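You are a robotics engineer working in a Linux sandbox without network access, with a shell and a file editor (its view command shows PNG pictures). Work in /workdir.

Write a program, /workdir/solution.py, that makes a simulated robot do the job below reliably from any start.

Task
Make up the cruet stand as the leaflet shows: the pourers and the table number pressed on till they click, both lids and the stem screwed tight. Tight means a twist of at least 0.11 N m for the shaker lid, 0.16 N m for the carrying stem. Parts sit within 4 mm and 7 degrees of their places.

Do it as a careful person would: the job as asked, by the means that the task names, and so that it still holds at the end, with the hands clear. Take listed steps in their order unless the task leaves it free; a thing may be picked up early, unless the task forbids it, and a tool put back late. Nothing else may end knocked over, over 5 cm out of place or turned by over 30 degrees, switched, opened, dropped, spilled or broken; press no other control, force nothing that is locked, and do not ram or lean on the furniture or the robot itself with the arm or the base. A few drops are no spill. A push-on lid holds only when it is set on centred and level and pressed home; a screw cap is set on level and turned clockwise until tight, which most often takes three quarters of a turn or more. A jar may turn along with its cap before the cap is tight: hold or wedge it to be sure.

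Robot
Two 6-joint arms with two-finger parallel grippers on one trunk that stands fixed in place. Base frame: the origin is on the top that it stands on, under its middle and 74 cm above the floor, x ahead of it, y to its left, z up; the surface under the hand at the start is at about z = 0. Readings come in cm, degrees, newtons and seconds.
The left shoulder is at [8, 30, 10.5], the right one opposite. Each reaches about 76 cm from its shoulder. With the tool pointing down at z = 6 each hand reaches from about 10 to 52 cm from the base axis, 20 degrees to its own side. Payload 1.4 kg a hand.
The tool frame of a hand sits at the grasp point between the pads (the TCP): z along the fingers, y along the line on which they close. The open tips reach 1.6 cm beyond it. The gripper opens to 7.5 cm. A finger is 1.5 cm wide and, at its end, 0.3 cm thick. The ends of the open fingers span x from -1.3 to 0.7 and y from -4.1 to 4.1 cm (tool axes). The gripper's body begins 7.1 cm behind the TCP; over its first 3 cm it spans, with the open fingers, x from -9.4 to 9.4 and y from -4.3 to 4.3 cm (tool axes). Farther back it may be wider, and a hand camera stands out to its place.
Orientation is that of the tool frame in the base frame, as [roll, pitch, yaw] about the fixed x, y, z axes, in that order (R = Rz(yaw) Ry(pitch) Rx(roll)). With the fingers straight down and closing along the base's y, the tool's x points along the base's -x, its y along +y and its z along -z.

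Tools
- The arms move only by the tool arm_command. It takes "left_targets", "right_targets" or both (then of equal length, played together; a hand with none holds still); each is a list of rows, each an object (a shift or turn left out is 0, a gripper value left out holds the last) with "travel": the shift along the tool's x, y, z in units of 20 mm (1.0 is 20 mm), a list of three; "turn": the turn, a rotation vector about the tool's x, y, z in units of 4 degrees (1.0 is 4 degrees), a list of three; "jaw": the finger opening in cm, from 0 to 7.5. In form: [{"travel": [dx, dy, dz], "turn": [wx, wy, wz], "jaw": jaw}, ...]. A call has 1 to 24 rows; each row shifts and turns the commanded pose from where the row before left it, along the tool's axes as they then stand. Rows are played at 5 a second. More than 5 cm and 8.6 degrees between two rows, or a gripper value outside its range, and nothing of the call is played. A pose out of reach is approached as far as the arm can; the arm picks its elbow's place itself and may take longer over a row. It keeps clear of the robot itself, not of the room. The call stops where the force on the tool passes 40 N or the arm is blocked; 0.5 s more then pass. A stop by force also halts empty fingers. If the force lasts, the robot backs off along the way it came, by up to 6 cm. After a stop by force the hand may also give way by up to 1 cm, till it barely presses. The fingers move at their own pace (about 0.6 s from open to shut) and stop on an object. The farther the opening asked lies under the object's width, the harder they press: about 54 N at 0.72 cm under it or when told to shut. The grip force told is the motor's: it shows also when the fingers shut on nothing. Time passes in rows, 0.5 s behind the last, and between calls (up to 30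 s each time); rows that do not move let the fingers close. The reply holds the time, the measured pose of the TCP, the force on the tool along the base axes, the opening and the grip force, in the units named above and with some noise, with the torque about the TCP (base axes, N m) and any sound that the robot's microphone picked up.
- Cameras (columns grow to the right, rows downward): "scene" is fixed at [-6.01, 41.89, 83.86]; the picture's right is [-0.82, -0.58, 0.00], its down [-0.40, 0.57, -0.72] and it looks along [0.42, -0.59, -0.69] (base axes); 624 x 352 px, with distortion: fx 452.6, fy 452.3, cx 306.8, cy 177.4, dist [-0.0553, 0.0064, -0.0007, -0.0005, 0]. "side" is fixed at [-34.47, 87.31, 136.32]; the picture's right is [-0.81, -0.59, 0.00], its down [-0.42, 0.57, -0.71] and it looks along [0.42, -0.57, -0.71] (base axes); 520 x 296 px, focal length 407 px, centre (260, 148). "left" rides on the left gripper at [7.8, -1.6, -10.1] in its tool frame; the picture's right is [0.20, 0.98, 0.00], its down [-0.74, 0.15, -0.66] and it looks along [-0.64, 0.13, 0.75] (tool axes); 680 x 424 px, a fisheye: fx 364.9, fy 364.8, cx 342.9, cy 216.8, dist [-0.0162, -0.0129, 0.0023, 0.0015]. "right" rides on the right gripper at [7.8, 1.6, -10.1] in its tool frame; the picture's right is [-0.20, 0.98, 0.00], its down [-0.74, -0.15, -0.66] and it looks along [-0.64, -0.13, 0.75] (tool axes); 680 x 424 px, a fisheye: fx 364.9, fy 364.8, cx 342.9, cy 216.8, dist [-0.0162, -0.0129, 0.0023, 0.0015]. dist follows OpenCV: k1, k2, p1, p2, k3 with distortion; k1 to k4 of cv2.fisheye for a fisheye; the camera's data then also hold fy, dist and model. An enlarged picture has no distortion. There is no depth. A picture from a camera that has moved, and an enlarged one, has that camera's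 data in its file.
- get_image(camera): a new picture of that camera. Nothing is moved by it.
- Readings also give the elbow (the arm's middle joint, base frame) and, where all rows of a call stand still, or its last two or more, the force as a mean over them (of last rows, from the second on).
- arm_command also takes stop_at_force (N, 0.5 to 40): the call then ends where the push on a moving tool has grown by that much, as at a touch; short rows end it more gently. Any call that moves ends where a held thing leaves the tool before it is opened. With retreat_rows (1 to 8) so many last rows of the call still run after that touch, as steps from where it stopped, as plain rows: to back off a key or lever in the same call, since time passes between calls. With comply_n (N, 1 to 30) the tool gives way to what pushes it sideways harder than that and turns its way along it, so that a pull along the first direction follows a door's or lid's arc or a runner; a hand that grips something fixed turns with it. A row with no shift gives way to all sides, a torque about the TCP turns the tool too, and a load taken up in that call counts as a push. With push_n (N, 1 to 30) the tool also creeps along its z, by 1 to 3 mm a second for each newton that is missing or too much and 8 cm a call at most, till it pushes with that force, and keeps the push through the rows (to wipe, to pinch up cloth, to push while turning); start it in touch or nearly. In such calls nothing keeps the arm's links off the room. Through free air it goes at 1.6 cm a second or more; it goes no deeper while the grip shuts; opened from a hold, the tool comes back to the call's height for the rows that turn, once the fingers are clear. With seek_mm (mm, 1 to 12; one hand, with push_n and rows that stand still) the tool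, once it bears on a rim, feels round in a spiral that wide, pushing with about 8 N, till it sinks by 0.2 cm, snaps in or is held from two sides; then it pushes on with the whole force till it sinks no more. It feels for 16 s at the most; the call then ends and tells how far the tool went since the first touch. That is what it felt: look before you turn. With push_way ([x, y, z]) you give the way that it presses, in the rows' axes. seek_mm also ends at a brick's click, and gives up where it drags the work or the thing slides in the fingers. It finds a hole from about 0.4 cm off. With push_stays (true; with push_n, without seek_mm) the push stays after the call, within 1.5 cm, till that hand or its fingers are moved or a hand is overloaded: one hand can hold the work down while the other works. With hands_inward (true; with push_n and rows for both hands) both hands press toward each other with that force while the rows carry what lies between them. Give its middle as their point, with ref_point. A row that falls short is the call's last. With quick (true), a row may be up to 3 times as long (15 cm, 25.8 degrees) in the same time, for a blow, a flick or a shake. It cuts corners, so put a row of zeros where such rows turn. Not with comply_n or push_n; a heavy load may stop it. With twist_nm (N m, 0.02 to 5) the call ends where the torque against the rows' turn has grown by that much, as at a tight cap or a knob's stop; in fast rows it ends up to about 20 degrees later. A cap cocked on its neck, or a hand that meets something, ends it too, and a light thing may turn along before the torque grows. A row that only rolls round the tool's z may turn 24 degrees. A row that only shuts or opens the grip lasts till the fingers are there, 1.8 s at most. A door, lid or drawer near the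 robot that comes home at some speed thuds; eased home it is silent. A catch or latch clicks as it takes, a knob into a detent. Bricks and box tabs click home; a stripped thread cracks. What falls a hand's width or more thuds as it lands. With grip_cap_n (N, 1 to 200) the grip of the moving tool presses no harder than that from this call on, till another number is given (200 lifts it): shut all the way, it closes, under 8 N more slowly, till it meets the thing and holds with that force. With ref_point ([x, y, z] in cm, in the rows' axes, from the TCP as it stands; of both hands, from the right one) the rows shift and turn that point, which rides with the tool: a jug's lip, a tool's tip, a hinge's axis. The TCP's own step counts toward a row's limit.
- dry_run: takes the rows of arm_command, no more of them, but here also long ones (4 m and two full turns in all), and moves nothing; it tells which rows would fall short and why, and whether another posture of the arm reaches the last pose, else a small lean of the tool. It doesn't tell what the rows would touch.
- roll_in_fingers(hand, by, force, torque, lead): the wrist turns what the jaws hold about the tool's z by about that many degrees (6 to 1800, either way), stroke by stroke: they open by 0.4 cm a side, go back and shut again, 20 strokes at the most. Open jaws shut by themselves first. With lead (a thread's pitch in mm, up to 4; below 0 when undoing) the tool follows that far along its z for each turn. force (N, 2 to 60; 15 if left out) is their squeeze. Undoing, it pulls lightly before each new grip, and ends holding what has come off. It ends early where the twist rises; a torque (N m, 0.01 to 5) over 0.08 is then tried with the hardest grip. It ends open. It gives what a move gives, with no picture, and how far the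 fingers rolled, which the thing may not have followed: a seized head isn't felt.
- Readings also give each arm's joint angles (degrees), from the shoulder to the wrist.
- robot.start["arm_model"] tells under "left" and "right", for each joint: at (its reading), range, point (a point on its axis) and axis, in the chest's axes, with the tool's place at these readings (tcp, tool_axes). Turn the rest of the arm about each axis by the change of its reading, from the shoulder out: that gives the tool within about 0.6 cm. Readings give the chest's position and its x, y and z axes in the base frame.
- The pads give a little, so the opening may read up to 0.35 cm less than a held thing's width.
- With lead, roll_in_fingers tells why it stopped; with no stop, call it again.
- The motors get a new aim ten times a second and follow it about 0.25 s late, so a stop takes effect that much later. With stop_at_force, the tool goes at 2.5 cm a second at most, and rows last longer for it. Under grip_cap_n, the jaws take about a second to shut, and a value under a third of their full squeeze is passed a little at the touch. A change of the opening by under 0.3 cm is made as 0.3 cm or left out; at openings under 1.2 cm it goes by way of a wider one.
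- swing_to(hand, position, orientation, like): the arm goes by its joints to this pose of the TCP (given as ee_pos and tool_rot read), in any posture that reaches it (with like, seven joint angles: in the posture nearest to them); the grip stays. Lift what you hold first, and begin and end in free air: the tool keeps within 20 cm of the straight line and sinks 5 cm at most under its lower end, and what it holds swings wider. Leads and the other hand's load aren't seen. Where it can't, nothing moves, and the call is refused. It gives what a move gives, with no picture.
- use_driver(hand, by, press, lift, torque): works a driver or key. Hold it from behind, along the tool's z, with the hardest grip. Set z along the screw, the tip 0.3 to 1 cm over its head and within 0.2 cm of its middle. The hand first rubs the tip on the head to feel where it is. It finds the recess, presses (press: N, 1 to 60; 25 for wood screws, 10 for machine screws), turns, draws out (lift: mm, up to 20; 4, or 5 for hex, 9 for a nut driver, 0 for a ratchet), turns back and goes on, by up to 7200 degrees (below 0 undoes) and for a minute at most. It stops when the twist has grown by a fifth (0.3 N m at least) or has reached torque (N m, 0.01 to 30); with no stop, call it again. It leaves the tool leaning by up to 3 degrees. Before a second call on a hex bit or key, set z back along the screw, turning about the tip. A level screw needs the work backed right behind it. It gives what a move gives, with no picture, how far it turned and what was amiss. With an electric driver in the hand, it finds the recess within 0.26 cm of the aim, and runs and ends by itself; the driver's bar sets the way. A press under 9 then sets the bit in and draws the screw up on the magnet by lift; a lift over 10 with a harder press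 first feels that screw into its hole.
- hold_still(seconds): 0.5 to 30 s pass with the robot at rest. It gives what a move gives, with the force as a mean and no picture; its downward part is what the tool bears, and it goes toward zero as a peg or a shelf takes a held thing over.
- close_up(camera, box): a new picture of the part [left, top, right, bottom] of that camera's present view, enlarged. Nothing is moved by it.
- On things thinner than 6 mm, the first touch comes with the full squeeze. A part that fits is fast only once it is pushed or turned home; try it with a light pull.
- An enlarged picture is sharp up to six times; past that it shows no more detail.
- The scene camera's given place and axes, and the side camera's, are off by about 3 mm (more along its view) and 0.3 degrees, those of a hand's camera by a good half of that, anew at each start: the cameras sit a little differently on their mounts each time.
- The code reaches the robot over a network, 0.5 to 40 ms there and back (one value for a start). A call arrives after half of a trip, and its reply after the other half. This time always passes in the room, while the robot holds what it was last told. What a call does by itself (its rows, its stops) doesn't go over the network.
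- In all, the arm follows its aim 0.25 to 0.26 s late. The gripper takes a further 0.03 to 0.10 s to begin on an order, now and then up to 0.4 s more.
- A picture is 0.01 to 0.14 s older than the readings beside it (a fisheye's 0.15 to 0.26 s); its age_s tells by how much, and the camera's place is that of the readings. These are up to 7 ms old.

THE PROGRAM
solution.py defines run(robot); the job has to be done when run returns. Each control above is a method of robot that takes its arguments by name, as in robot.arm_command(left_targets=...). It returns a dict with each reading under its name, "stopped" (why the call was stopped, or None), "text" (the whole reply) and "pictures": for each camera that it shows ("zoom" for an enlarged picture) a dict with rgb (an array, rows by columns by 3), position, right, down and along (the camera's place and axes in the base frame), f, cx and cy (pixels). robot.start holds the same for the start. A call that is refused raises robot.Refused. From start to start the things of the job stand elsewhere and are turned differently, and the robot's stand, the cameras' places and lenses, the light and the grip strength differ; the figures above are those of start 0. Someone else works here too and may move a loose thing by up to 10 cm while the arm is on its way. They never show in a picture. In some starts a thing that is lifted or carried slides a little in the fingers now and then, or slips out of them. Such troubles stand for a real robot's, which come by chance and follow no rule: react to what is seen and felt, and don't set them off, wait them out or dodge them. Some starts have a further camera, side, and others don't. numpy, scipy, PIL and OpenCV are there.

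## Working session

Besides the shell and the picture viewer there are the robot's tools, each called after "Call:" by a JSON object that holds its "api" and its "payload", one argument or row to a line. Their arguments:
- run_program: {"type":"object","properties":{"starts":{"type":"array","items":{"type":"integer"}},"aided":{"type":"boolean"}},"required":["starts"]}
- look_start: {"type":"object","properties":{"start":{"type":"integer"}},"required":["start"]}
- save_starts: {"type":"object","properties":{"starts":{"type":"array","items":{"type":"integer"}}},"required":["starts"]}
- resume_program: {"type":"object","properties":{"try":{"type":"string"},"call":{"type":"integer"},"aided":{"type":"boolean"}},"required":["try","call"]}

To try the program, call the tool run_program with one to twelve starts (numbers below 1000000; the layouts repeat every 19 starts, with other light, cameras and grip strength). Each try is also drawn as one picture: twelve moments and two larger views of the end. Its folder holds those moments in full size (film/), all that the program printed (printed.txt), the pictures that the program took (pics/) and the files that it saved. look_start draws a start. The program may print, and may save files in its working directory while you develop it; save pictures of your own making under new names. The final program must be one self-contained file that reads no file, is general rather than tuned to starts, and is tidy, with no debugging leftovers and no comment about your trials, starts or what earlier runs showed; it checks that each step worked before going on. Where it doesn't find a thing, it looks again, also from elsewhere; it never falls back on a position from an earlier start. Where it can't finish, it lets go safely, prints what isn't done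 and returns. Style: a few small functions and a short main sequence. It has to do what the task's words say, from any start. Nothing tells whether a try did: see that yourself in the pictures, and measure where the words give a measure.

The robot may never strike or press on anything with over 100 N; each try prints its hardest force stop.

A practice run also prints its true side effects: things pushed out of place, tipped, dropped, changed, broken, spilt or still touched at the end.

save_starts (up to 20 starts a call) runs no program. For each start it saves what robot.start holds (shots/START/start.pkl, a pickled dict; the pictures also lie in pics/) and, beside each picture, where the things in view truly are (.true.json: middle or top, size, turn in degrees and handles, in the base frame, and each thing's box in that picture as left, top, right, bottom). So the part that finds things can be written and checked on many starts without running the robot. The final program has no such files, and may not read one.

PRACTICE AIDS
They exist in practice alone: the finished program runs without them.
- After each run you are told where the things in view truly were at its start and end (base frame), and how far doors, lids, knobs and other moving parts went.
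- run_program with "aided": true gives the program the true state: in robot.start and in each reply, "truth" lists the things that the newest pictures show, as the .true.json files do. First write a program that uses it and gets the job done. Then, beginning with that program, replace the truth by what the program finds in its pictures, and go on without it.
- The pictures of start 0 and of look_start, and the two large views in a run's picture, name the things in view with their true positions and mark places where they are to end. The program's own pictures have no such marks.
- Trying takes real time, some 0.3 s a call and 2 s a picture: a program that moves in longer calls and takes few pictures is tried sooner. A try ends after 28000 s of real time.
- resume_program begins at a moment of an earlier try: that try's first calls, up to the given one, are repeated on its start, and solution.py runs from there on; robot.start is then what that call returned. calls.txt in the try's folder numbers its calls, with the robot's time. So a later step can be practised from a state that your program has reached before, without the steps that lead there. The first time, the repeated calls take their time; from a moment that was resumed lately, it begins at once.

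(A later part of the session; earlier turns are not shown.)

View /workdir/runs/015_start52/film.png

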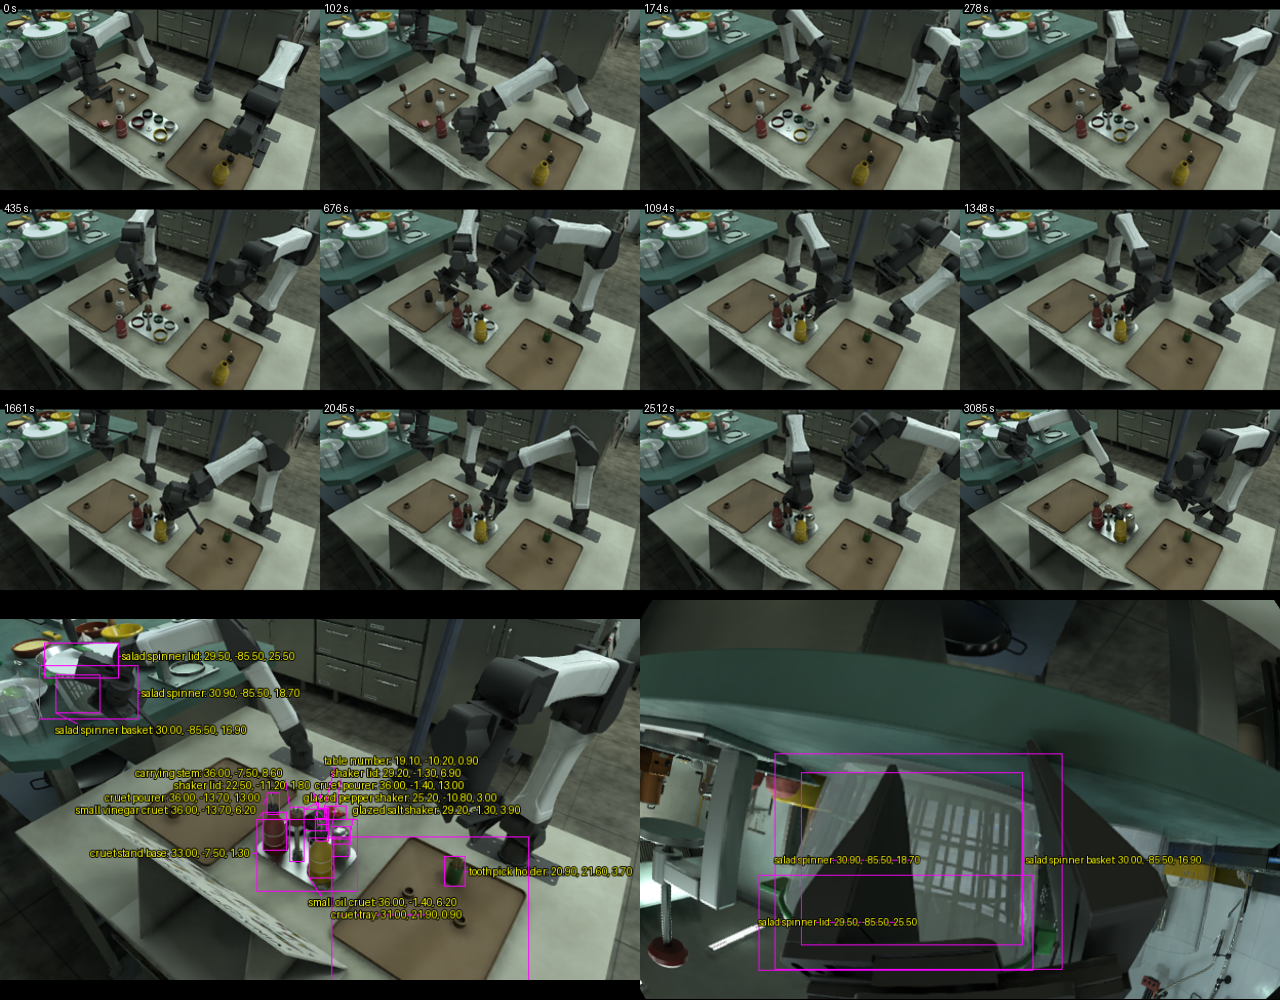

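```bash
cd /workdir/runs/015_start52; grep -v '\] look\|  call\|gripped' log.txt | sed -n '/PLAN first lid/,$p' | cut -c1-200 | sed 's/stopped in row.*measured one/STOP/' | head -130
```

```text
[517|783] PLAN first lid 14.1 right -5 75 salt shaker [0. 0. 1.] [0.   0.   4.95]
[522|791]   confirm first lid 0.59 [ 0.86  0.34 -0.06] tilt 0/0
[529|796]   confirm first lid 0.26 [ 1.1   0.24 -0.06] tilt 0/0
[532|796]   confirm first lid 0.19 [ 1.25  0.13 -0.09] tilt 1/0
[532|796] TROUBLE the first lid is not where it was
[535|796] located first lid 0.41/0.00 [ 1.05  0.87 -0.05] tilt 0/0 yaw 0 -90.0
[544|812] located first lid 0.44/0.34 [ 0.95  0.79 -0.05] tilt 0/0 yaw 0 -90.0
[544|812] PLAN first lid 14.1 right -5 75 salt shaker [0. 0. 1.] [0.   0.   4.95]
[549|822]   confirm first lid 0.37 [ 0.94 -0.01 -0.24] tilt 0/0
[552|822]   confirm first lid 0.40 [ 0.98 -0.06 -0.29] tilt 1/0
[559|829]   confirm first lid 0.22 [ 1.17  0.15 -0.31] tilt 1/0
[562|829]   confirm first lid 0.24 [ 1.21  0.21 -0.44] tilt 2/0
[562|829] TROUBLE the first lid is not where it was
[565|829] located first lid 0.38/0.00 [ 0.94  0.83 -0.05] tilt 0/0 yaw 0 -90.0
[574|845] located first lid 0.43/0.33 [ 0.99  0.47 -0.05] tilt 0/0 yaw 0 -90.0
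[574|845] PLAN first lid 14.3 right -5 75 salt shaker [0. 0. 1.] [0.   0.   4.95]
[579|855]   confirm first lid 0.32 [ 1.05  0.02 -0.21] tilt 0/0
[582|855]   confirm first lid 0.41 [ 1.02 -0.06 -0.28] tilt 1/0
[589|862]   confirm first lid 0.22 [ 1.11  0.1  -0.31] tilt 1/0
[592|862]   confirm first lid 0.35 [ 1.32  0.38 -0.35] tilt 1/0
[592|862]   hover first lid [ 1.32  0.38 -0.35] tilt 1/0 miss [-0.38  0.2   0.23 -0.42 -0.19  0.23] sd [1.18 1.06 0.11 0.03 0.04 0.05]
[597|866]   confirm first lid 0.25 [ 1.33  0.44 -0.33] tilt 1/0
[600|866]   confirm first lid 0.27 [ 1.31  0.45 -0.33] tilt 2/0
[600|866]   hover first lid [ 1.31  0.45 -0.33] tilt 2/0 miss [ 0.22 -0.29  0.02  0.07  0.01  0.01] sd [1.3  1.12 0.11 0.03 0.04 0.05]
[612|890]   confirm salt shaker 0.73 [ 0.22  0.74 -0.02] tilt 0/0
[616|893]   confirm first lid 0.74 [ 0.23  0.77 -0.03] tilt 1/3
[620|897]   align first lid [0.28 0.69 0.02] tilt 0/2 | [ 0.21  0.76 -0.02] tilt 0/0 off [0.16 0.19 0.94] tilt 0.8 sd [0.85 0.72 2.53 0.03 0.04 0.04]
[624|900]   align first lid [0.22 0.74 0.01] tilt 1/2 | [ 0.21  0.76 -0.01] tilt 0/0 off [-0.07  0.12  0.52] tilt 0.3 sd [0.74 0.62 2.39 0.03 0.03 0.03]
[628|904]   align first lid [0.24 0.77 0.01] tilt 0/1 | [ 0.21  0.76 -0.01] tilt 0/0 off [-0.04  0.15  0.72] tilt 0.1 sd [0.66 0.55 2.26 0.02 0.03 0.03]
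[632|908]   align first lid [ 0.2   0.76 -0.03] tilt 0/1 | [ 0.21  0.76 -0.  ] tilt 0/0 off [ 0.1  -0.17  0.78] tilt 0.4 sd [0.61 0.5  2.15 0.02 0.03 0.03]
[634|912]   down first lid 0.40 [0.21 0.71 0.  ] tilt 0/0 [-1.0, -0.5, 4.4]
[636|918]   ## turned None [-1.2, -0.7, 19.2] [0.03, -0.05, 0.06] z 8.16 3.67 [29.3, -1.4, 7.2] -90 0 | [29.3, -1.4, 3.9] -8 0 | [0.31 0.81 0.  ] tilt 0/0
[644|931]   ## turned None [-1.4, -1.0, 17.1] [-0.04, -0.12, 0.07] z 8.41 3.6 [29.4, -1.3, 7.1] -165 0 | [29.4, -1.3, 3.9] -9 0 | [0.16 0.71 0.11] tilt 1/0
[652|945]   ## turned None [-1.0, 0.7, 20.5] [-0.02, 0.0, 0.01] z 8.71 3.6 [29.4, -1.3, 7.1] 121 0 | [29.4, -1.3, 3.9] -9 0 | [0.16 0.73 0.09] tilt 1/0
[660|959]   ## turned None [-1.2, -0.8, 19.1] [-0.07, -0.02, 0.03] z 8.44 3.67 [29.3, -1.3, 7.0] 46 0 | [29.3, -1.3, 3.9] -10 0 | [0.26 0.74 0.16] tilt 1/0
[668|973]   ## turned None [-1.6, -0.4, 18.1] [-0.04, -0.08, 0.04] z 8.28 3.6 [29.3, -1.4, 7.0] -29 0 | [29.3, -1.4, 3.9] -11 0 | [0.25 0.85 0.11] tilt 1/0
[676|987]   ## turned None [-1.2, -0.4, 18.9] [-0.07, -0.1, 0.04] z 8.49 3.62 [29.4, -1.3, 6.9] -104 0 | [29.3, -1.3, 3.9] -12 0 | [0.15 0.76 0.18] tilt 1/0
[684|1000]   ## turned None [-3.4, -3.1, 19.1] [-0.02, 0.01, 0.05] z 8.24 3.67 [29.3, -1.2, 6.9] -177 0 | [29.3, -1.2, 3.9] -12 0 | [0.25 0.67 0.13] tilt 1/0
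[692|1015]   ## turned None [-1.2, -0.5, 18.2] [-0.11, -0.02, 0.09] z 8.23 3.65 [29.3, -1.4, 6.9] 109 0 | [29.3, -1.4, 3.9] -72 0 | [0.25 0.89 0.09] tilt 1/0
[700|1029]   ## turned None [-1.4, 0.5, 19.3] [-0.12, -0.04, 0.13] z 8.40 3.65 [29.3, -1.3, 6.9] 34 0 | [29.3, -1.3, 3.9] -145 0 | [0.24 0.79 0.06] tilt 1/0
[708|1044]   ## turned None [-2.8, -0.7, 18.4] [-0.09, -0.13, 0.12] z 7.97 3.6 [29.3, -1.2, 6.9] -34 0 | [29.3, -1.2, 3.9] 147 0 | [0.24 0.69 0.01] tilt 1/0
[716|1059]   ## turned None [-0.6, 0.9, 19.5] [-0.02, -0.09, 0.11] z 8.27 3.62 [29.3, -1.2, 6.9] -105 0 | [29.3, -1.2, 3.9] 75 0 | [0.24 0.7  0.04] tilt 2/0
[724|1074]   ## turned None [0.2, 1.4, 20.5] [-0.04, -0.05, 0.1] z 8.33 3.67 [29.3, -1.3, 6.9] -179 0 | [29.3, -1.3, 3.9] 2 0 | [0.23 0.81 0.12] tilt 2/0
[732|1088]   ## turned None [-1.2, -1.6, 18.4] [0.05, -0.1, 0.11] z 8.20 3.62 [29.3, -1.3, 6.9] 107 0 | [29.3, -1.3, 3.9] -72 0 | [0.23 0.81 0.03] tilt 2/0
[740|1103]   ## turned None [-0.2, -0.5, 19.4] [-0.08, 0.0, 0.09] z 8.19 3.62 [29.3, -1.3, 6.9] 33 0 | [29.3, -1.3, 3.9] -146 0 | [ 0.23  0.81 -0.02] tilt 2/0
[748|1118]   ## turned None [0.0, 0.5, 19.6] [-0.07, 0.0, 0.08] z 7.95 3.62 [29.3, -1.3, 6.9] -34 0 | [29.3, -1.3, 3.9] 147 0 | [ 0.23  0.81 -0.03] tilt 2/0
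[756|1132]   ## turned None [-0.9, -0.9, 18.1] [-0.09, -0.09, 0.15] z 8.30 3.6 [29.4, -1.2, 6.9] -108 0 | [29.4, -1.2, 3.9] 74 0 | [ 0.13  0.71 -0.04] tilt 2/0
[764|1146]   ## turned None [-0.4, 0.0, 18.4] [-0.15, 0.03, 0.12] z 8.12 3.7 [29.3, -1.4, 6.9] 179 0 | [29.3, -1.4, 3.9] 1 0 | [ 0.24  0.92 -0.01] tilt 2/0
[772|1161]   ## turned None [1.9, 0.7, 19.9] [-0.04, 0.03, 0.08] z 8.30 3.62 [29.3, -1.2, 6.9] 105 0 | [29.3, -1.2, 3.9] -73 0 | [ 0.24  0.72 -0.02] tilt 2/0
[780|1177]   ## turned None [-1.8, -0.6, 18.5] [-0.1, -0.01, 0.09] z 8.27 3.62 [29.3, -1.4, 6.9] 32 0 | [29.3, -1.4, 3.9] -146 0 | [0.23 0.93 0.03] tilt 2/0
[788|1191]   ## turned None [-0.9, -1.8, 17.4] [-0.07, -0.03, 0.1] z 8.27 3.67 [29.3, -1.3, 6.9] -41 0 | [29.3, -1.3, 3.9] 141 0 | [0.23 0.83 0.01] tilt 2/0
[796|1206]   ## turned None [-1.3, -0.8, 19.3] [-0.01, -0.1, 0.1] z 8.31 3.65 [29.3, -1.2, 6.9] -114 0 | [29.3, -1.2, 3.9] 68 0 | [0.23 0.73 0.05] tilt 2/0
[804|1221]   ## turned None [0.3, 0.0, 18.9] [-0.09, 0.14, 0.11] z 8.20 3.65 [29.2, -1.4, 6.9] 172 0 | [29.2, -1.4, 3.9] -5 0 | [0.33 0.94 0.1 ] tilt 2/0
[812|1236]   ## turned None [-0.2, -1.1, 19.5] [0.1, -0.04, 0.09] z 8.28 3.62 [29.3, -1.2, 6.9] 101 0 | [29.3, -1.2, 3.9] -76 0 | [0.22 0.74 0.04] tilt 2/0
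[820|1251]   ## turned None [-0.3, 1.8, 19.8] [0.05, -0.02, 0.06] z 8.21 3.6 [29.3, -1.4, 6.9] 28 0 | [29.3, -1.4, 3.9] -149 0 | [0.22 0.94 0.06] tilt 2/0
[828|1265]   ## turned None [-1.0, -1.9, 19.2] [0.0, 0.0, 0.11] z 8.42 3.7 [29.4, -1.3, 6.9] -45 0 | [29.4, -1.3, 3.9] 138 0 | [0.12 0.84 0.01] tilt 2/0
[836|1279]   ## turned None [0.0, 0.5, 19.0] [-0.03, 0.05, 0.08] z 8.16 3.6 [29.3, -1.3, 6.9] -119 0 | [29.3, -1.3, 3.9] 64 0 | [ 0.22  0.84 -0.01] tilt 2/0
[844|1294]   ## turned None [-0.3, -0.6, 18.7] [0.02, -0.01, 0.1] z 8.15 3.62 [29.3, -1.4, 6.9] 167 0 | [29.3, -1.4, 3.9] -9 0 | [ 0.22  0.94 -0.05] tilt 2/0
[852|1308]   ## turned None [-0.5, -1.1, 17.6] [-0.12, -0.03, 0.11] z 7.96 3.6 [29.4, -1.3, 6.9] 102 0 | [29.4, -1.3, 3.9] -75 0 | [ 0.12  0.84 -0.05] tilt 2/0
[860|1323]   ## turned None [-0.8, -0.7, 16.6] [-0.06, -0.11, 0.09] z 8.09 3.62 [29.3, -1.3, 6.9] 30 0 | [29.3, -1.3, 3.9] -147 0 | [ 0.22  0.84 -0.06] tilt 2/0
[868|1338]   ## turned None [-0.7, -1.0, 19.0] [-0.05, 0.1, 0.1] z 8.14 3.7 [29.3, -1.4, 6.9] -43 0 | [29.3, -1.4, 3.9] 140 0 | [ 0.22  0.94 -0.04] tilt 2/0
[876|1353]   ## turned None [-1.2, -0.4, 21.3] [-0.03, -0.07, 0.1] z 8.29 3.62 [29.4, -1.2, 6.9] -117 0 | [29.3, -1.2, 3.9] 66 0 | [ 0.12  0.74 -0.05] tilt 2/0
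[884|1368]   ## turned None [-0.8, -0.6, 18.4] [-0.07, 0.14, 0.09] z 8.01 3.62 [29.3, -1.4, 6.9] 169 0 | [29.3, -1.4, 3.9] -8 0 | [ 0.22  0.94 -0.02] tilt 2/0
[892|1382]   ## turned None [-0.7, -1.5, 17.1] [-0.02, -0.13, 0.12] z 8.15 3.65 [29.4, -1.3, 6.9] 100 0 | [29.4, -1.3, 3.9] -77 0 | [ 0.12  0.84 -0.03] tilt 2/0
[901|1395] TROUBLE the first lid did not get tight
[901|1395] PLAN first lid 8.8 left 45 105 salt shaker [0. 0. 1.] [0.   0.   4.95]
[907|1412]   confirm first lid 0.65 [ 0.13  0.78 -0.05] tilt 2/0
[911|1416]   hover first lid [ 0.14  0.77 -0.05] tilt 2/0 miss [0.27 0.36 0.22 0.1  0.27 0.14] sd [0.46 0.4  1.19 0.03 0.05 0.03]
[913|1419]   hover first lid [ 0.14  0.77 -0.04] tilt 2/0 miss [ 0.02 -0.1  -0.03  0.21 -0.06  0.1 ] sd [0.42 0.37 1.18 0.03 0.05 0.03]
[917|1431]   ## turned None [-0.7, -1.5, 19.3] [-0.07, 0.35, 0.09] z 7.59 3.65 [29.2, -1.4, 6.9] -1 0 | [29.3, -1.4, 3.9] -178 0 | [ 0.34  0.87 -0.04] tilt 2/0
[925|1446]   ## turned None [-1.6, -1.5, 18.5] [0.05, 0.3, 0.07] z 7.85 3.67 [29.2, -1.3, 6.9] -108 0 | [29.3, -1.3, 3.9] 80 0 | [ 0.34  0.75 -0.06] tilt 2/0
[933|1462]   ## turned None [-0.6, -3.0, 17.7] [-0.08, 0.25, 0.08] z 8.17 3.65 [29.0, -1.3, 6.9] 148 2 | [29.1, -1.3, 3.9] -24 1 | [ 0.54  0.75 -0.07] tilt 1/2
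[941|1478]   ## turned None [-1.2, -1.2, 17.7] [-0.08, 0.22, 0.09] z 7.99 3.62 [29.2, -1.4, 6.9] 45 0 | [29.2, -1.4, 3.9] -127 0 | [ 0.34  0.85 -0.1 ] tilt 1/0
[949|1495]   ## turned None [-1.6, -0.8, 19.4] [0.03, 0.26, 0.06] z 7.86 3.67 [29.1, -1.3, 6.9] -59 1 | [29.1, -1.4, 3.9] 129 1 | [ 0.44  0.75 -0.09] tilt 1/1
[957|1512]   ## turned None [-2.0, -2.9, 16.1] [-0.09, 0.12, 0.09] z 7.86 3.62 [29.2, -1.1, 6.9] -164 0 | [29.2, -1.2, 3.9] 24 0 | [ 0.33  0.55 -0.1 ] tilt 1/0
[965|1530]   ## turned None [-1.2, -1.6, 16.1] [-0.08, 0.3, 0.09] z 7.95 3.62 [29.2, -1.4, 6.9] 92 0 | [29.2, -1.4, 3.9] -80 0 | [ 0.32  0.86 -0.08] tilt 1/0
[973|1546]   ## turned None [-1.0, -1.8, 18.6] [-0.11, 0.18, 0.03] z 7.84 3.67 [29.1, -1.3, 6.9] -14 0 | [29.1, -1.3, 3.9] 174 0 | [ 0.42  0.76 -0.1 ] tilt 1/0
[981|1562]   ## turned None [-1.5, -2.5, 15.4] [-0.03, 0.21, 0.12] z 7.87 3.62 [29.2, -1.4, 6.9] -117 0 | [29.2, -1.4, 3.9] 72 0 | [ 0.31  0.86 -0.09] tilt 1/0
[989|1578]   ## turned None [-1.6, -2.5, 16.9] [0.04, 0.24, 0.08] z 7.81 3.65 [29.1, -1.2, 6.9] 138 0 | [29.1, -1.2, 3.9] -34 0 | [ 0.4   0.66 -0.1 ] tilt 1/0
[997|1594]   ## turned None [-2.1, -2.8, 17.5] [-0.09, 0.18, 0.1] z 7.96 3.7 [29.2, -1.4, 6.9] 37 0 | [29.2, -1.4, 3.9] -135 0 | [ 0.3   0.87 -0.09] tilt 1/0
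[1005|1612]   ## turned None [-1.4, -2.8, 16.6] [-0.08, 0.29, 0.08] z 7.83 3.65 [29.1, -1.4, 6.9] -69 0 | [29.1, -1.4, 3.9] 119 0 | [ 0.39  0.87 -0.1 ] tilt 1/0
[1013|1628]   ## turned None [-2.7, -1.5, 18.2] [-0.12, -0.01, 0.06] z 8.03 3.65 [29.2, -1.1, 6.9] -174 0 | [29.2, -1.1, 3.9] 14 0 | [ 0.29  0.57 -0.1 ] tilt 1/0
[1021|1644]   ## turned None [-1.2, -0.8, 18.4] [-0.07, 0.36, 0.08] z 7.88 3.65 [29.2, -1.4, 6.9] 85 1 | [29.2, -1.4, 3.9] -87 1 | [ 0.28  0.88 -0.09] tilt 1/1
[1029|1659]   ## turned None [-0.4, -2.8, 16.7] [-0.08, 0.25, 0.11] z 7.83 3.65 [29.1, -1.4, 6.9] -22 0 | [29.1, -1.4, 3.9] 166 0 | [ 0.38  0.88 -0.1 ] tilt 1/0
[1037|1676]   ## turned None [-1.1, -1.1, 19.4] [0.01, 0.28, 0.04] z 8.04 3.65 [29.1, -1.3, 6.9] -126 1 | [29.2, -1.4, 3.9] 62 1 | [ 0.38  0.78 -0.1 ] tilt 1/1
[1045|1693]   ## turned None [-2.1, -0.9, 16.6] [-0.08, 0.12, 0.03] z 7.86 3.65 [29.2, -1.2, 6.9] 132 0 | [29.2, -1.2, 3.9] -40 0 | [ 0.28  0.68 -0.1 ] tilt 1/0
[1053|1710]   ## turned None [-1.7, -2.3, 17.0] [-0.13, 0.23, 0.11] z 7.95 3.65 [29.1, -1.3, 6.9] 25 0 | [29.1, -1.4, 3.9] -147 0 | [ 0.38  0.78 -0.08] tilt 1/0
[1061|1728]   ## turned None [-1.1, -2.4, 18.0] [0.0, 0.22, 0.04] z 7.92 3.65 [29.1, -1.2, 6.9] -79 1 | [29.1, -1.3, 3.9] 109 1 | [ 0.38  0.68 -0.1 ] tilt 1/1
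[1069|1744]   ## turned None [-0.9, -1.0, 18.8] [-0.06, 0.15, 0.12] z 7.99 3.62 [29.1, -1.3, 6.9] 179 0 | [29.2, -1.3, 3.9] 7 0 | [ 0.38  0.78 -0.09] tilt 1/0
[1077|1760]   ## turned None [-0.4, -2.1, 16.6] [-0.06, 0.24, 0.06] z 7.83 3.67 [29.2, -1.4, 6.9] 75 0 | [29.2, -1.4, 3.9] -97 0 | [ 0.27  0.88 -0.11] tilt 1/0
[1085|1777]   ## turned None [-0.8, -1.8, 17.1] [-0.07, 0.29, 0.1] z 7.81 3.65 [29.1, -1.3, 6.9] -28 0 | [29.2, -1.4, 3.9] 160 0 | [ 0.37  0.78 -0.09] tilt 1/0
[1093|1794]   ## turned None [-1.8, -1.9, 17.5] [-0.08, 0.05, 0.11] z 7.96 3.62 [29.2, -1.1, 6.9] -133 0 | [29.2, -1.1, 3.9] 55 0 | [ 0.27  0.58 -0.09] tilt 1/0
[1102|1808] TROUBLE the first lid did not get tight
[1102|1808] PLAN first lid 8.7 left 45 105 salt shaker [0. 0. 1.] [0.   0.   4.95]
[1105|1811]   confirm first lid 0.69 [ 0.2   0.78 -0.06] tilt 1/0
[1109|1816]   hover first lid [ 0.2   0.77 -0.06] tilt 1/0 miss [-0.11  0.22  0.49  0.31 -0.05  0.33] sd [0.26 0.25 1.04 0.03 0.05 0.03]
[1111|1818]   hover first lid [ 0.2   0.76 -0.06] tilt 1/0 miss [ 0.11  0.06 -0.08 -0.13  0.13 -0.12] sd [0.25 0.24 1.03 0.03 0.05 0.03]
[1115|1825]   ## turned STOP [0.0, 0.2, -0.2] [-0.09, -0.15, 0.06] z 8.49 3.67 [29.4, -1.3, 7.1
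[1123|1840]   ## turned None [-0.7, -1.4, 17.8] [-0.06, -0.17, 0.1] z 7.66 3.6 [29.1, -1.2, 6.9] -177 0 | [29.1, -1.2, 3.9] 11 0 | [ 0.31  0.77 -0.09] tilt 1/0
[1131|1853]   ## turned None [-2.1, -0.9, 19.0] [-0.1, 0.3, 0.09] z 7.95 3.67 [29.2, -1.4, 6.9] 80 0 | [29.2, -1.4, 3.9] -92 0 | [ 0.21  0.96 -0.08] tilt 1/0
[1139|1870]   ## turned None [-1.6, -0.1, 18.9] [-0.02, 0.14, 0.06] z 8.11 3.62 [29.2, -1.3, 6.9] -26 0 | [29.2, -1.4, 3.9] 162 0 | [ 0.21  0.85 -0.08] tilt 1/0
[1147|1888]   ## turned None [-1.8, -2.2, 16.6] [-0.11, 0.16, 0.11] z 7.82 3.65 [29.1, -1.3, 6.9] -130 0 | [29.1, -1.3, 3.9] 58 0 | [ 0.32  0.85 -0.1 ] tilt 1/0
[1155|1904]   ## turned None [-1.2, -2.1, 17.0] [-0.15, 0.34, 0.1] z 7.85 3.65 [29.2, -1.4, 6.9] 132 0 | [29.2, -1.4, 3.9] -40 0 | [ 0.22  0.94 -0.09] tilt 1/0
[1163|1920]   ## turned None [-0.7, -4.2, 15.9] [0.01, 0.15, 0.11] z 7.94 3.7 [29.1, -1.3, 6.9] 28 0 | [29.1, -1.3, 3.9] -143 0 | [ 0.33  0.84 -0.09] tilt 1/0
[1171|1938]   ## turned None [-1.6, -1.9, 19.8] [-0.03, 0.24, 0.11] z 7.94 3.62 [29.1, -1.2, 6.9] -73 0 | [29.1, -1.2, 3.9] 115 0 | [ 0.32  0.74 -0.09] tilt 1/0
[1179|1955]   ## turned None [0.3, -2.6, 17.7] [-0.01, 0.28, 0.06] z 7.78 3.65 [29.2, -1.4, 6.9] -176 0 | [29.2, -1.4, 3.9] 12 0 | [ 0.22  0.94 -0.09] tilt 1/0
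[1187|1972]   ## turned None [-1.2, -2.6, 17.5] [-0.15, 0.27, 0.09] z 7.73 3.7 [29.1, -1.3, 6.9] 79 0 | [29.2, -1.3, 3.9] -93 0 | [ 0.33  0.83 -0.09] tilt 1/0
[1195|1987]   ## turned None [-2.1, -1.8, 17.9] [-0.02, 0.12, 0.1] z 7.98 3.62 [29.2, -1.1, 6.9] -25 0 | [29.2, -1.1, 3.9] 163 0 | [ 0.23  0.63 -0.09] tilt 1/0
[1203|2003]   ## turned None [-1.8, -0.6, 16.9] [-0.07, 0.05, 0.1] z 7.97 3.65 [29.2, -1.1, 6.9] -130 0 | [29.2, -1.1, 3.9] 58 0 | [ 0.23  0.64 -0.07] tilt 1/0
[1211|2019]   ## turned None [-1.2, -1.9, 17.4] [0.0, 0.28, 0.04] z 7.88 3.65 [29.1, -1.3, 6.9] 129 1 | [29.2, -1.3, 3.9] -43 1 | [ 0.33  0.84 -0.07] tilt 1/1
[1219|2035]   ## turned None [-2.2, -0.6, 18.5] [-0.13, 0.09, 0.08] z 8.05 3.65 [29.4, -1.1, 6.9] 25 0 | [29.3, -1.1, 3.9] -147 0 | [ 0.03  0.63 -0.08] tilt 1/0
[1227|2052]   ## turned None [-1.9, -0.2, 18.2] [-0.11, 0.08, 0.09] z 8.08 3.62 [29.3, -1.1, 6.9] -78 0 | [29.3, -1.1, 3.9] 110 0 | [ 0.13  0.64 -0.06] tilt 1/0
[1235|2068]   ## turned None [-0.9, -1.1, 17.6] [-0.12, 0.19, 0.08] z 7.94 3.62 [29.2, -1.4, 6.9] 178 0 | [29.2, -1.4, 3.9] 6 0 | [ 0.23  0.94 -0.06] tilt 1/0
[1243|2084]   ## turned None [-1.7, -2.6, 15.7] [-0.13, 0.1, 0.06] z 7.95 3.7 [29.1, -1.3, 6.9] 74 0 | [29.2, -1.3, 3.9] -98 0 | [ 0.33  0.84 -0.08] tilt 1/0
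[1251|2099]   ## turned None [-1.7, -3.3, 16.6] [-0.15, 0.29, 0.17] z 7.96 3.62 [29.2, -1.3, 6.9] -28 0 | [29.2, -1.3, 3.9] 160 0 | [ 0.23  0.84 -0.08] tilt 1/0
[1259|2115]   ## turned None [-3.4, -2.7, 15.7] [-0.09, 0.17, 0.06] z 7.82 3.65 [29.1, -1.3, 6.9] -133 1 | [29.1, -1.3, 3.9] 55 1 | [ 0.33  0.84 -0.1 ] tilt 1/1
[1267|2132]   ## turned None [-1.0, -3.4, 17.5] [0.0, 0.25, 0.09] z 7.95 3.7 [29.2, -1.3, 6.9] 125 0 | [29.2, -1.3, 3.9] -47 0 | [ 0.23  0.83 -0.1 ] tilt 1/0
[1275|2145]   ## turned STOP [-0.1, 1.5, -0.1] [-0.03, -0.14, -0.03] z 8.34 3.62 [29.4, -1.3, 7
[1283|2156]   ## turned STOP [0.2, 0.2, -0.3] [-0.06, -0.09, 0.02] z 8.30 3.65 [29.5, -1.3, 7.2
[1288|2160]   ## done [0.5, -0.7, -1.1] [-0.01, 0.01, 0.03] z 10.87 5.55 [29.2, -1.3, 6.9] 102 0 | [29.2, -1.3, 3.9] -70 0 | [ 0.15  0.81 -0.06] tilt 0/0
[1288|2160] PLAN second lid 13.9 right -10 60 pepper shaker [0. 0. 1.] [0.   0.   4.95]
[1292|2169]   confirm second lid 0.64 [ 0.57  0.56 -0.01] tilt 1/0
[1296|2175]   hover second lid [ 0.57  0.53 -0.01] tilt 1/0 miss [-0.03  0.11  0.03 -0.04  0.07  0.08] sd [0.37 0.33 0.13 0.03 0.04 0.06]
[1308|2195]   confirm pepper shaker 0.58 [ 0.47  0.63 -0.16] tilt 1/0
[1312|2199]   confirm second lid 0.56 [0.45 0.74 0.02] tilt 2/1
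[1316|2202]   align second lid [ 0.48  0.78 -0.04] tilt 1/0 | [ 0.45  0.68 -0.16] tilt 1/0 off [-0.01  0.16  0.91] tilt 0.3 sd [0.87 0.62 2.66 0.03 0.04 0.04]
[1320|2206]   align second lid [ 0.52  0.78 -0.05] tilt 1/1 | [ 0.44  0.68 -0.15] tilt 1/0 off [-0.01 -0.01  0.5 ] tilt 0.4 sd [0.74 0.55 2.61 0.03 0.04 0.03]
[1322|2210]   down second lid 0.50 [ 0.42  0.74 -0.05] tilt 1/0 [-0.3, -0.2, 4.9]
[1324|2215]   ## turned None [-0.6, -0.7, 19.0] [-0.07, -0.04, 0.06] z 8.20 3.62 [29.3, -13.7, 7.2] -116 0 | [29.3, -13.7, 3.9] -40 0 | [ 0.42  0.74 -0.05] tilt 1/0
[1332|2228]   ## turned None [-0.2, -0.4, 19.1] [-0.08, -0.06, 0.04] z 8.28 3.67 [29.3, -13.7, 7.1] -175 0 | [29.3, -13.7, 3.9] -41 0 | [0.49 0.75 0.08] tilt 1/0
```

```bash
cd /workdir/runs/015_start52; grep -v '\] look\|  call\|gripped' log.txt | sed -n '/^\[1332/,$p' | cut -c1-170 | sed 's/stopped in row.*measured one/STOP/' | awk '!/turned None/ || (n++ % 4 == 0)' | head -70; tail -5 printed.txt
```

```text
[1332|2228]   ## turned None [-0.2, -0.4, 19.1] [-0.08, -0.06, 0.04] z 8.28 3.67 [29.3, -13.7, 7.1] -175 0 | [29.3, -13.7, 3.9] -41 0 | [0.49 0.75 0.08] tilt 1/0
[1364|2278]   ## turned None [-1.3, -0.4, 19.2] [-0.03, -0.06, 0.05] z 8.31 3.62 [29.3, -13.7, 7.0] -52 0 | [29.2, -13.7, 3.9] -42 0 | [0.5  0.78 0.16] tilt 2/0
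[1396|2331]   ## turned None [-0.5, 0.0, 18.9] [-0.05, 0.01, 0.07] z 8.03 3.62 [29.3, -13.7, 6.9] 71 0 | [29.3, -13.7, 3.9] -101 0 | [0.49 0.76 0.03] tilt 2/0
[1428|2387]   ## turned None [-0.8, 0.3, 19.4] [-0.02, -0.01, 0.06] z 8.15 3.62 [29.3, -13.5, 6.9] -159 0 | [29.3, -13.5, 3.9] 31 0 | [0.49 0.58 0.14] tilt 2/0
[1460|2442]   ## turned None [-3.2, -1.5, 18.7] [-0.01, -0.36, 0.18] z 7.84 3.62 [29.3, -13.5, 6.9] -26 1 | [29.3, -13.5, 3.9] 171 1 | [0.5  0.6  0.04] tilt 2/1
[1492|2498]   ## turned None [-1.7, -0.7, 18.1] [-0.1, -0.16, 0.09] z 7.85 3.62 [29.3, -13.5, 6.9] 108 1 | [29.2, -13.5, 3.9] -55 0 | [0.5  0.61 0.03] tilt 2/1
[1524|2552]   ## turned None [-3.5, -3.1, 17.3] [0.13, -0.19, 0.14] z 8.13 3.65 [29.3, -13.5, 6.9] -122 0 | [29.3, -13.5, 3.9] 75 0 | [0.5  0.62 0.15] tilt 2/0
[1556|2607]   ## turned None [-0.6, -0.4, 17.6] [-0.11, -0.11, 0.11] z 8.11 3.7 [29.3, -13.6, 6.9] 6 0 | [29.3, -13.6, 3.9] -158 0 | [0.49 0.73 0.13] tilt 2/0
[1588|2661]   ## turned None [-0.9, -0.1, 18.6] [-0.16, -0.12, 0.13] z 7.97 3.7 [29.2, -13.5, 6.9] 140 0 | [29.2, -13.5, 3.9] -23 0 | [0.59 0.63 0.1 ] tilt 2/0
[1596|2675]   ## turned STOP [3.0, 1.8, 0.8] [-0.08, -0.01, -0.
[1628|2732]   ## turned None [-2.0, -0.3, 18.8] [-0.02, -0.1, 0.13] z 8.17 3.62 [29.4, -13.7, 6.9] -111 0 | [29.4, -13.7, 3.9] 86 0 | [0.38 0.84 0.19] tilt 2/0
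[1653|2772] TROUBLE the second lid did not get tight
[1653|2772] PLAN second lid 8.3 right 40 75 pepper shaker [0. 0. 1.] [0.   0.   4.95]
[1657|2775]   confirm second lid 0.34 [0.92 0.37 0.17] tilt 2/0
[1660|2775]   confirm second lid 0.39 [ 0.95  0.37 -0.33] tilt 2/0
[1668|2787]   confirm second lid 0.31 [ 1.14 -0.06 -0.28] tilt 2/0
[1671|2787]   confirm second lid 0.37 [ 1.35 -0.11 -0.25] tilt 3/0
[1671|2787]   hover second lid [ 1.35 -0.11 -0.25] tilt 3/0 miss [-1.56  0.59 -0.4  -0.14 -0.49  0.26] sd [1.05 0.83 1.52 0.04 0.04 0.03]
[1673|2792]   hover second lid [ 1.35 -0.12 -0.26] tilt 3/0 miss [ 0.74  0.03  0.47 -0.01  0.1   0.02] sd [0.93 0.72 1.51 0.05 0.03 0.03]
[1685|2817]   ## turned None [-2.5, 0.5, 22.9] [-0.01, -0.07, 0.11] z 7.27 3.62 [29.4, -13.6, 6.9] 7 0 | [29.4, -13.6, 3.9] -156 0 | [ 1.15 -0.13 -0.29] tilt 2/0
[1709|2860]   ## turned STOP [2.0, 0.8, 0.1] [0.01, -0.07, -0.04] z 2.4
[1718|2874] TROUBLE the second lid is not where it was
[1721|2874] located pepper shaker 0.12/0.12 [-1.85  1.63 -1.06] tilt 90/112 axis 101 89.0
[1730|2886] located pepper shaker 0.14/0.13 [-6.45  2.88 -1.29] tilt 90/112 axis -171 89.0
[1740|2904] located pepper shaker 0.25/0.19 [  7.88 -56.85  -1.67] tilt 86/112 axis 173 89.0
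[1745|2927] located second lid 0.29/0.24 [  6.12 -56.96  -0.85] tilt 0/112 yaw 0 -84.0
[1754|2940] located second lid 0.26/0.25 [  6.21 -57.01  -0.85] tilt 0/112 yaw 0 -84.0
[1764|2955] located second lid 0.38/0.31 [ 29.19 -56.64  -0.85] tilt 0/112 yaw 0 -84.0
[1767|2955]   confirm second lid 0.19 [ 30.68 -55.88  -0.86] tilt 0/112
[1770|2955]   confirm second lid 0.21 [ 32.97 -56.13  -1.02] tilt 1/112
[1770|2955] TROUBLE the second lid is not where it was
[1773|2955] located second lid 0.34/0.32 [ 28.9  -56.71  -0.85] tilt 0/112 yaw 0 -84.0
[1782|2973] located second lid 0.40/0.21 [ 28.91 -56.93  -0.85] tilt 0/112 yaw 0 -84.0
[1782|2973] PLAN second lid 38.2 right 50 0 pepper shaker [0. 0. 1.] [0.   0.   4.95]
[1787|2981]   confirm second lid 0.24 [ 29.35 -56.06  -0.79] tilt 0/112
[1790|2981]   confirm second lid 0.14 [ 31.32 -55.77  -0.77] tilt 1/112
[1790|2981] TROUBLE the second lid is not where it was
[1793|2981] located second lid 0.29/0.28 [ 21.75 -56.02  -0.85] tilt 0/112 yaw 0 -84.0
[1802|2994] located second lid 0.36/0.18 [ 28.92 -56.54  -0.85] tilt 0/112 yaw 0 -84.0
[1802|2994] PLAN second lid 38.1 right 50 0 pepper shaker [0. 0. 1.] [0.   0.   4.95]
[1807|3002]   confirm second lid 0.22 [ 29.53 -55.73  -0.75] tilt 0/112
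[1810|3002]   confirm second lid 0.19 [ 29.47 -55.74  -0.74] tilt 1/112
[1810|3002] TROUBLE the second lid is not where it was
[1813|3002] located second lid 0.31/0.30 [ 22.23 -56.18  -0.85] tilt 0/112 yaw 0 -84.0
[1822|3015] located second lid 0.34/0.28 [ 29.55 -56.16  -0.85] tilt 0/112 yaw 0 -84.0
[1822|3015] PLAN second lid 38.1 right 50 0 pepper shaker [0. 0. 1.] [0.   0.   4.95]
[1827|3023]   confirm second lid 0.23 [ 29.39 -55.96  -0.81] tilt 0/112
[1830|3023]   confirm second lid 0.23 [ 29.35 -56.01  -0.84] tilt 1/112
[1830|3023] TROUBLE the second lid is not where it was
[1833|3023] located second lid 0.31/0.27 [ 27.4  -55.99  -0.85] tilt 0/112 yaw 0 -84.0
[1842|3037] located second lid 0.33/0.29 [ 28.4  -56.44  -0.85] tilt 0/112 yaw 0 -84.0
[1842|3037] PLAN second lid 37.9 right 50 0 pepper shaker [0. 0. 1.] [0.   0.   4.95]
[1847|3044]   confirm second lid 0.21 [ 29.25 -56.14  -0.88] tilt 0/112
[1850|3044]   confirm second lid 0.14 [ 30.97 -55.75  -0.89] tilt 0/112
[1850|3044] TROUBLE the second lid is not where it was
[1853|3044] located second lid 0.32/0.28 [ 20.84 -50.83  -0.85] tilt 0/112 yaw 0 -84.0
[1862|3058] located second lid 0.32/0.28 [ 28.36 -56.18  -0.85] tilt 0/112 yaw 0 -84.0
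[1872|3072] located second lid 0.36/0.32 [ 29.08 -57.11  -0.85] tilt 0/112 yaw 0 -84.0
[1872|3072] PLAN second lid 37.8 right 50 0 pepper shaker [0. 0. 1.] [0.   0.   4.95]
[1876|3085]   confirm second lid 0.22 [ 29.23 -56.35  -0.9 ] tilt 0/112
[1878|3085]   confirm second lid 0.22 [ 29.24 -56.29  -0.84] tilt 1/112
[1878|3085] TROUBLE the second lid is not where it was
    mount(room, part, seat)
    ~~~~~^^^^^^^^^^^^^^^^^^
  File "solution.py", line 1514, in mount
    raise Trouble(f'{part.name}: {reason}')
<run_path>.Trouble: second lid: the second lid is not where it was
```

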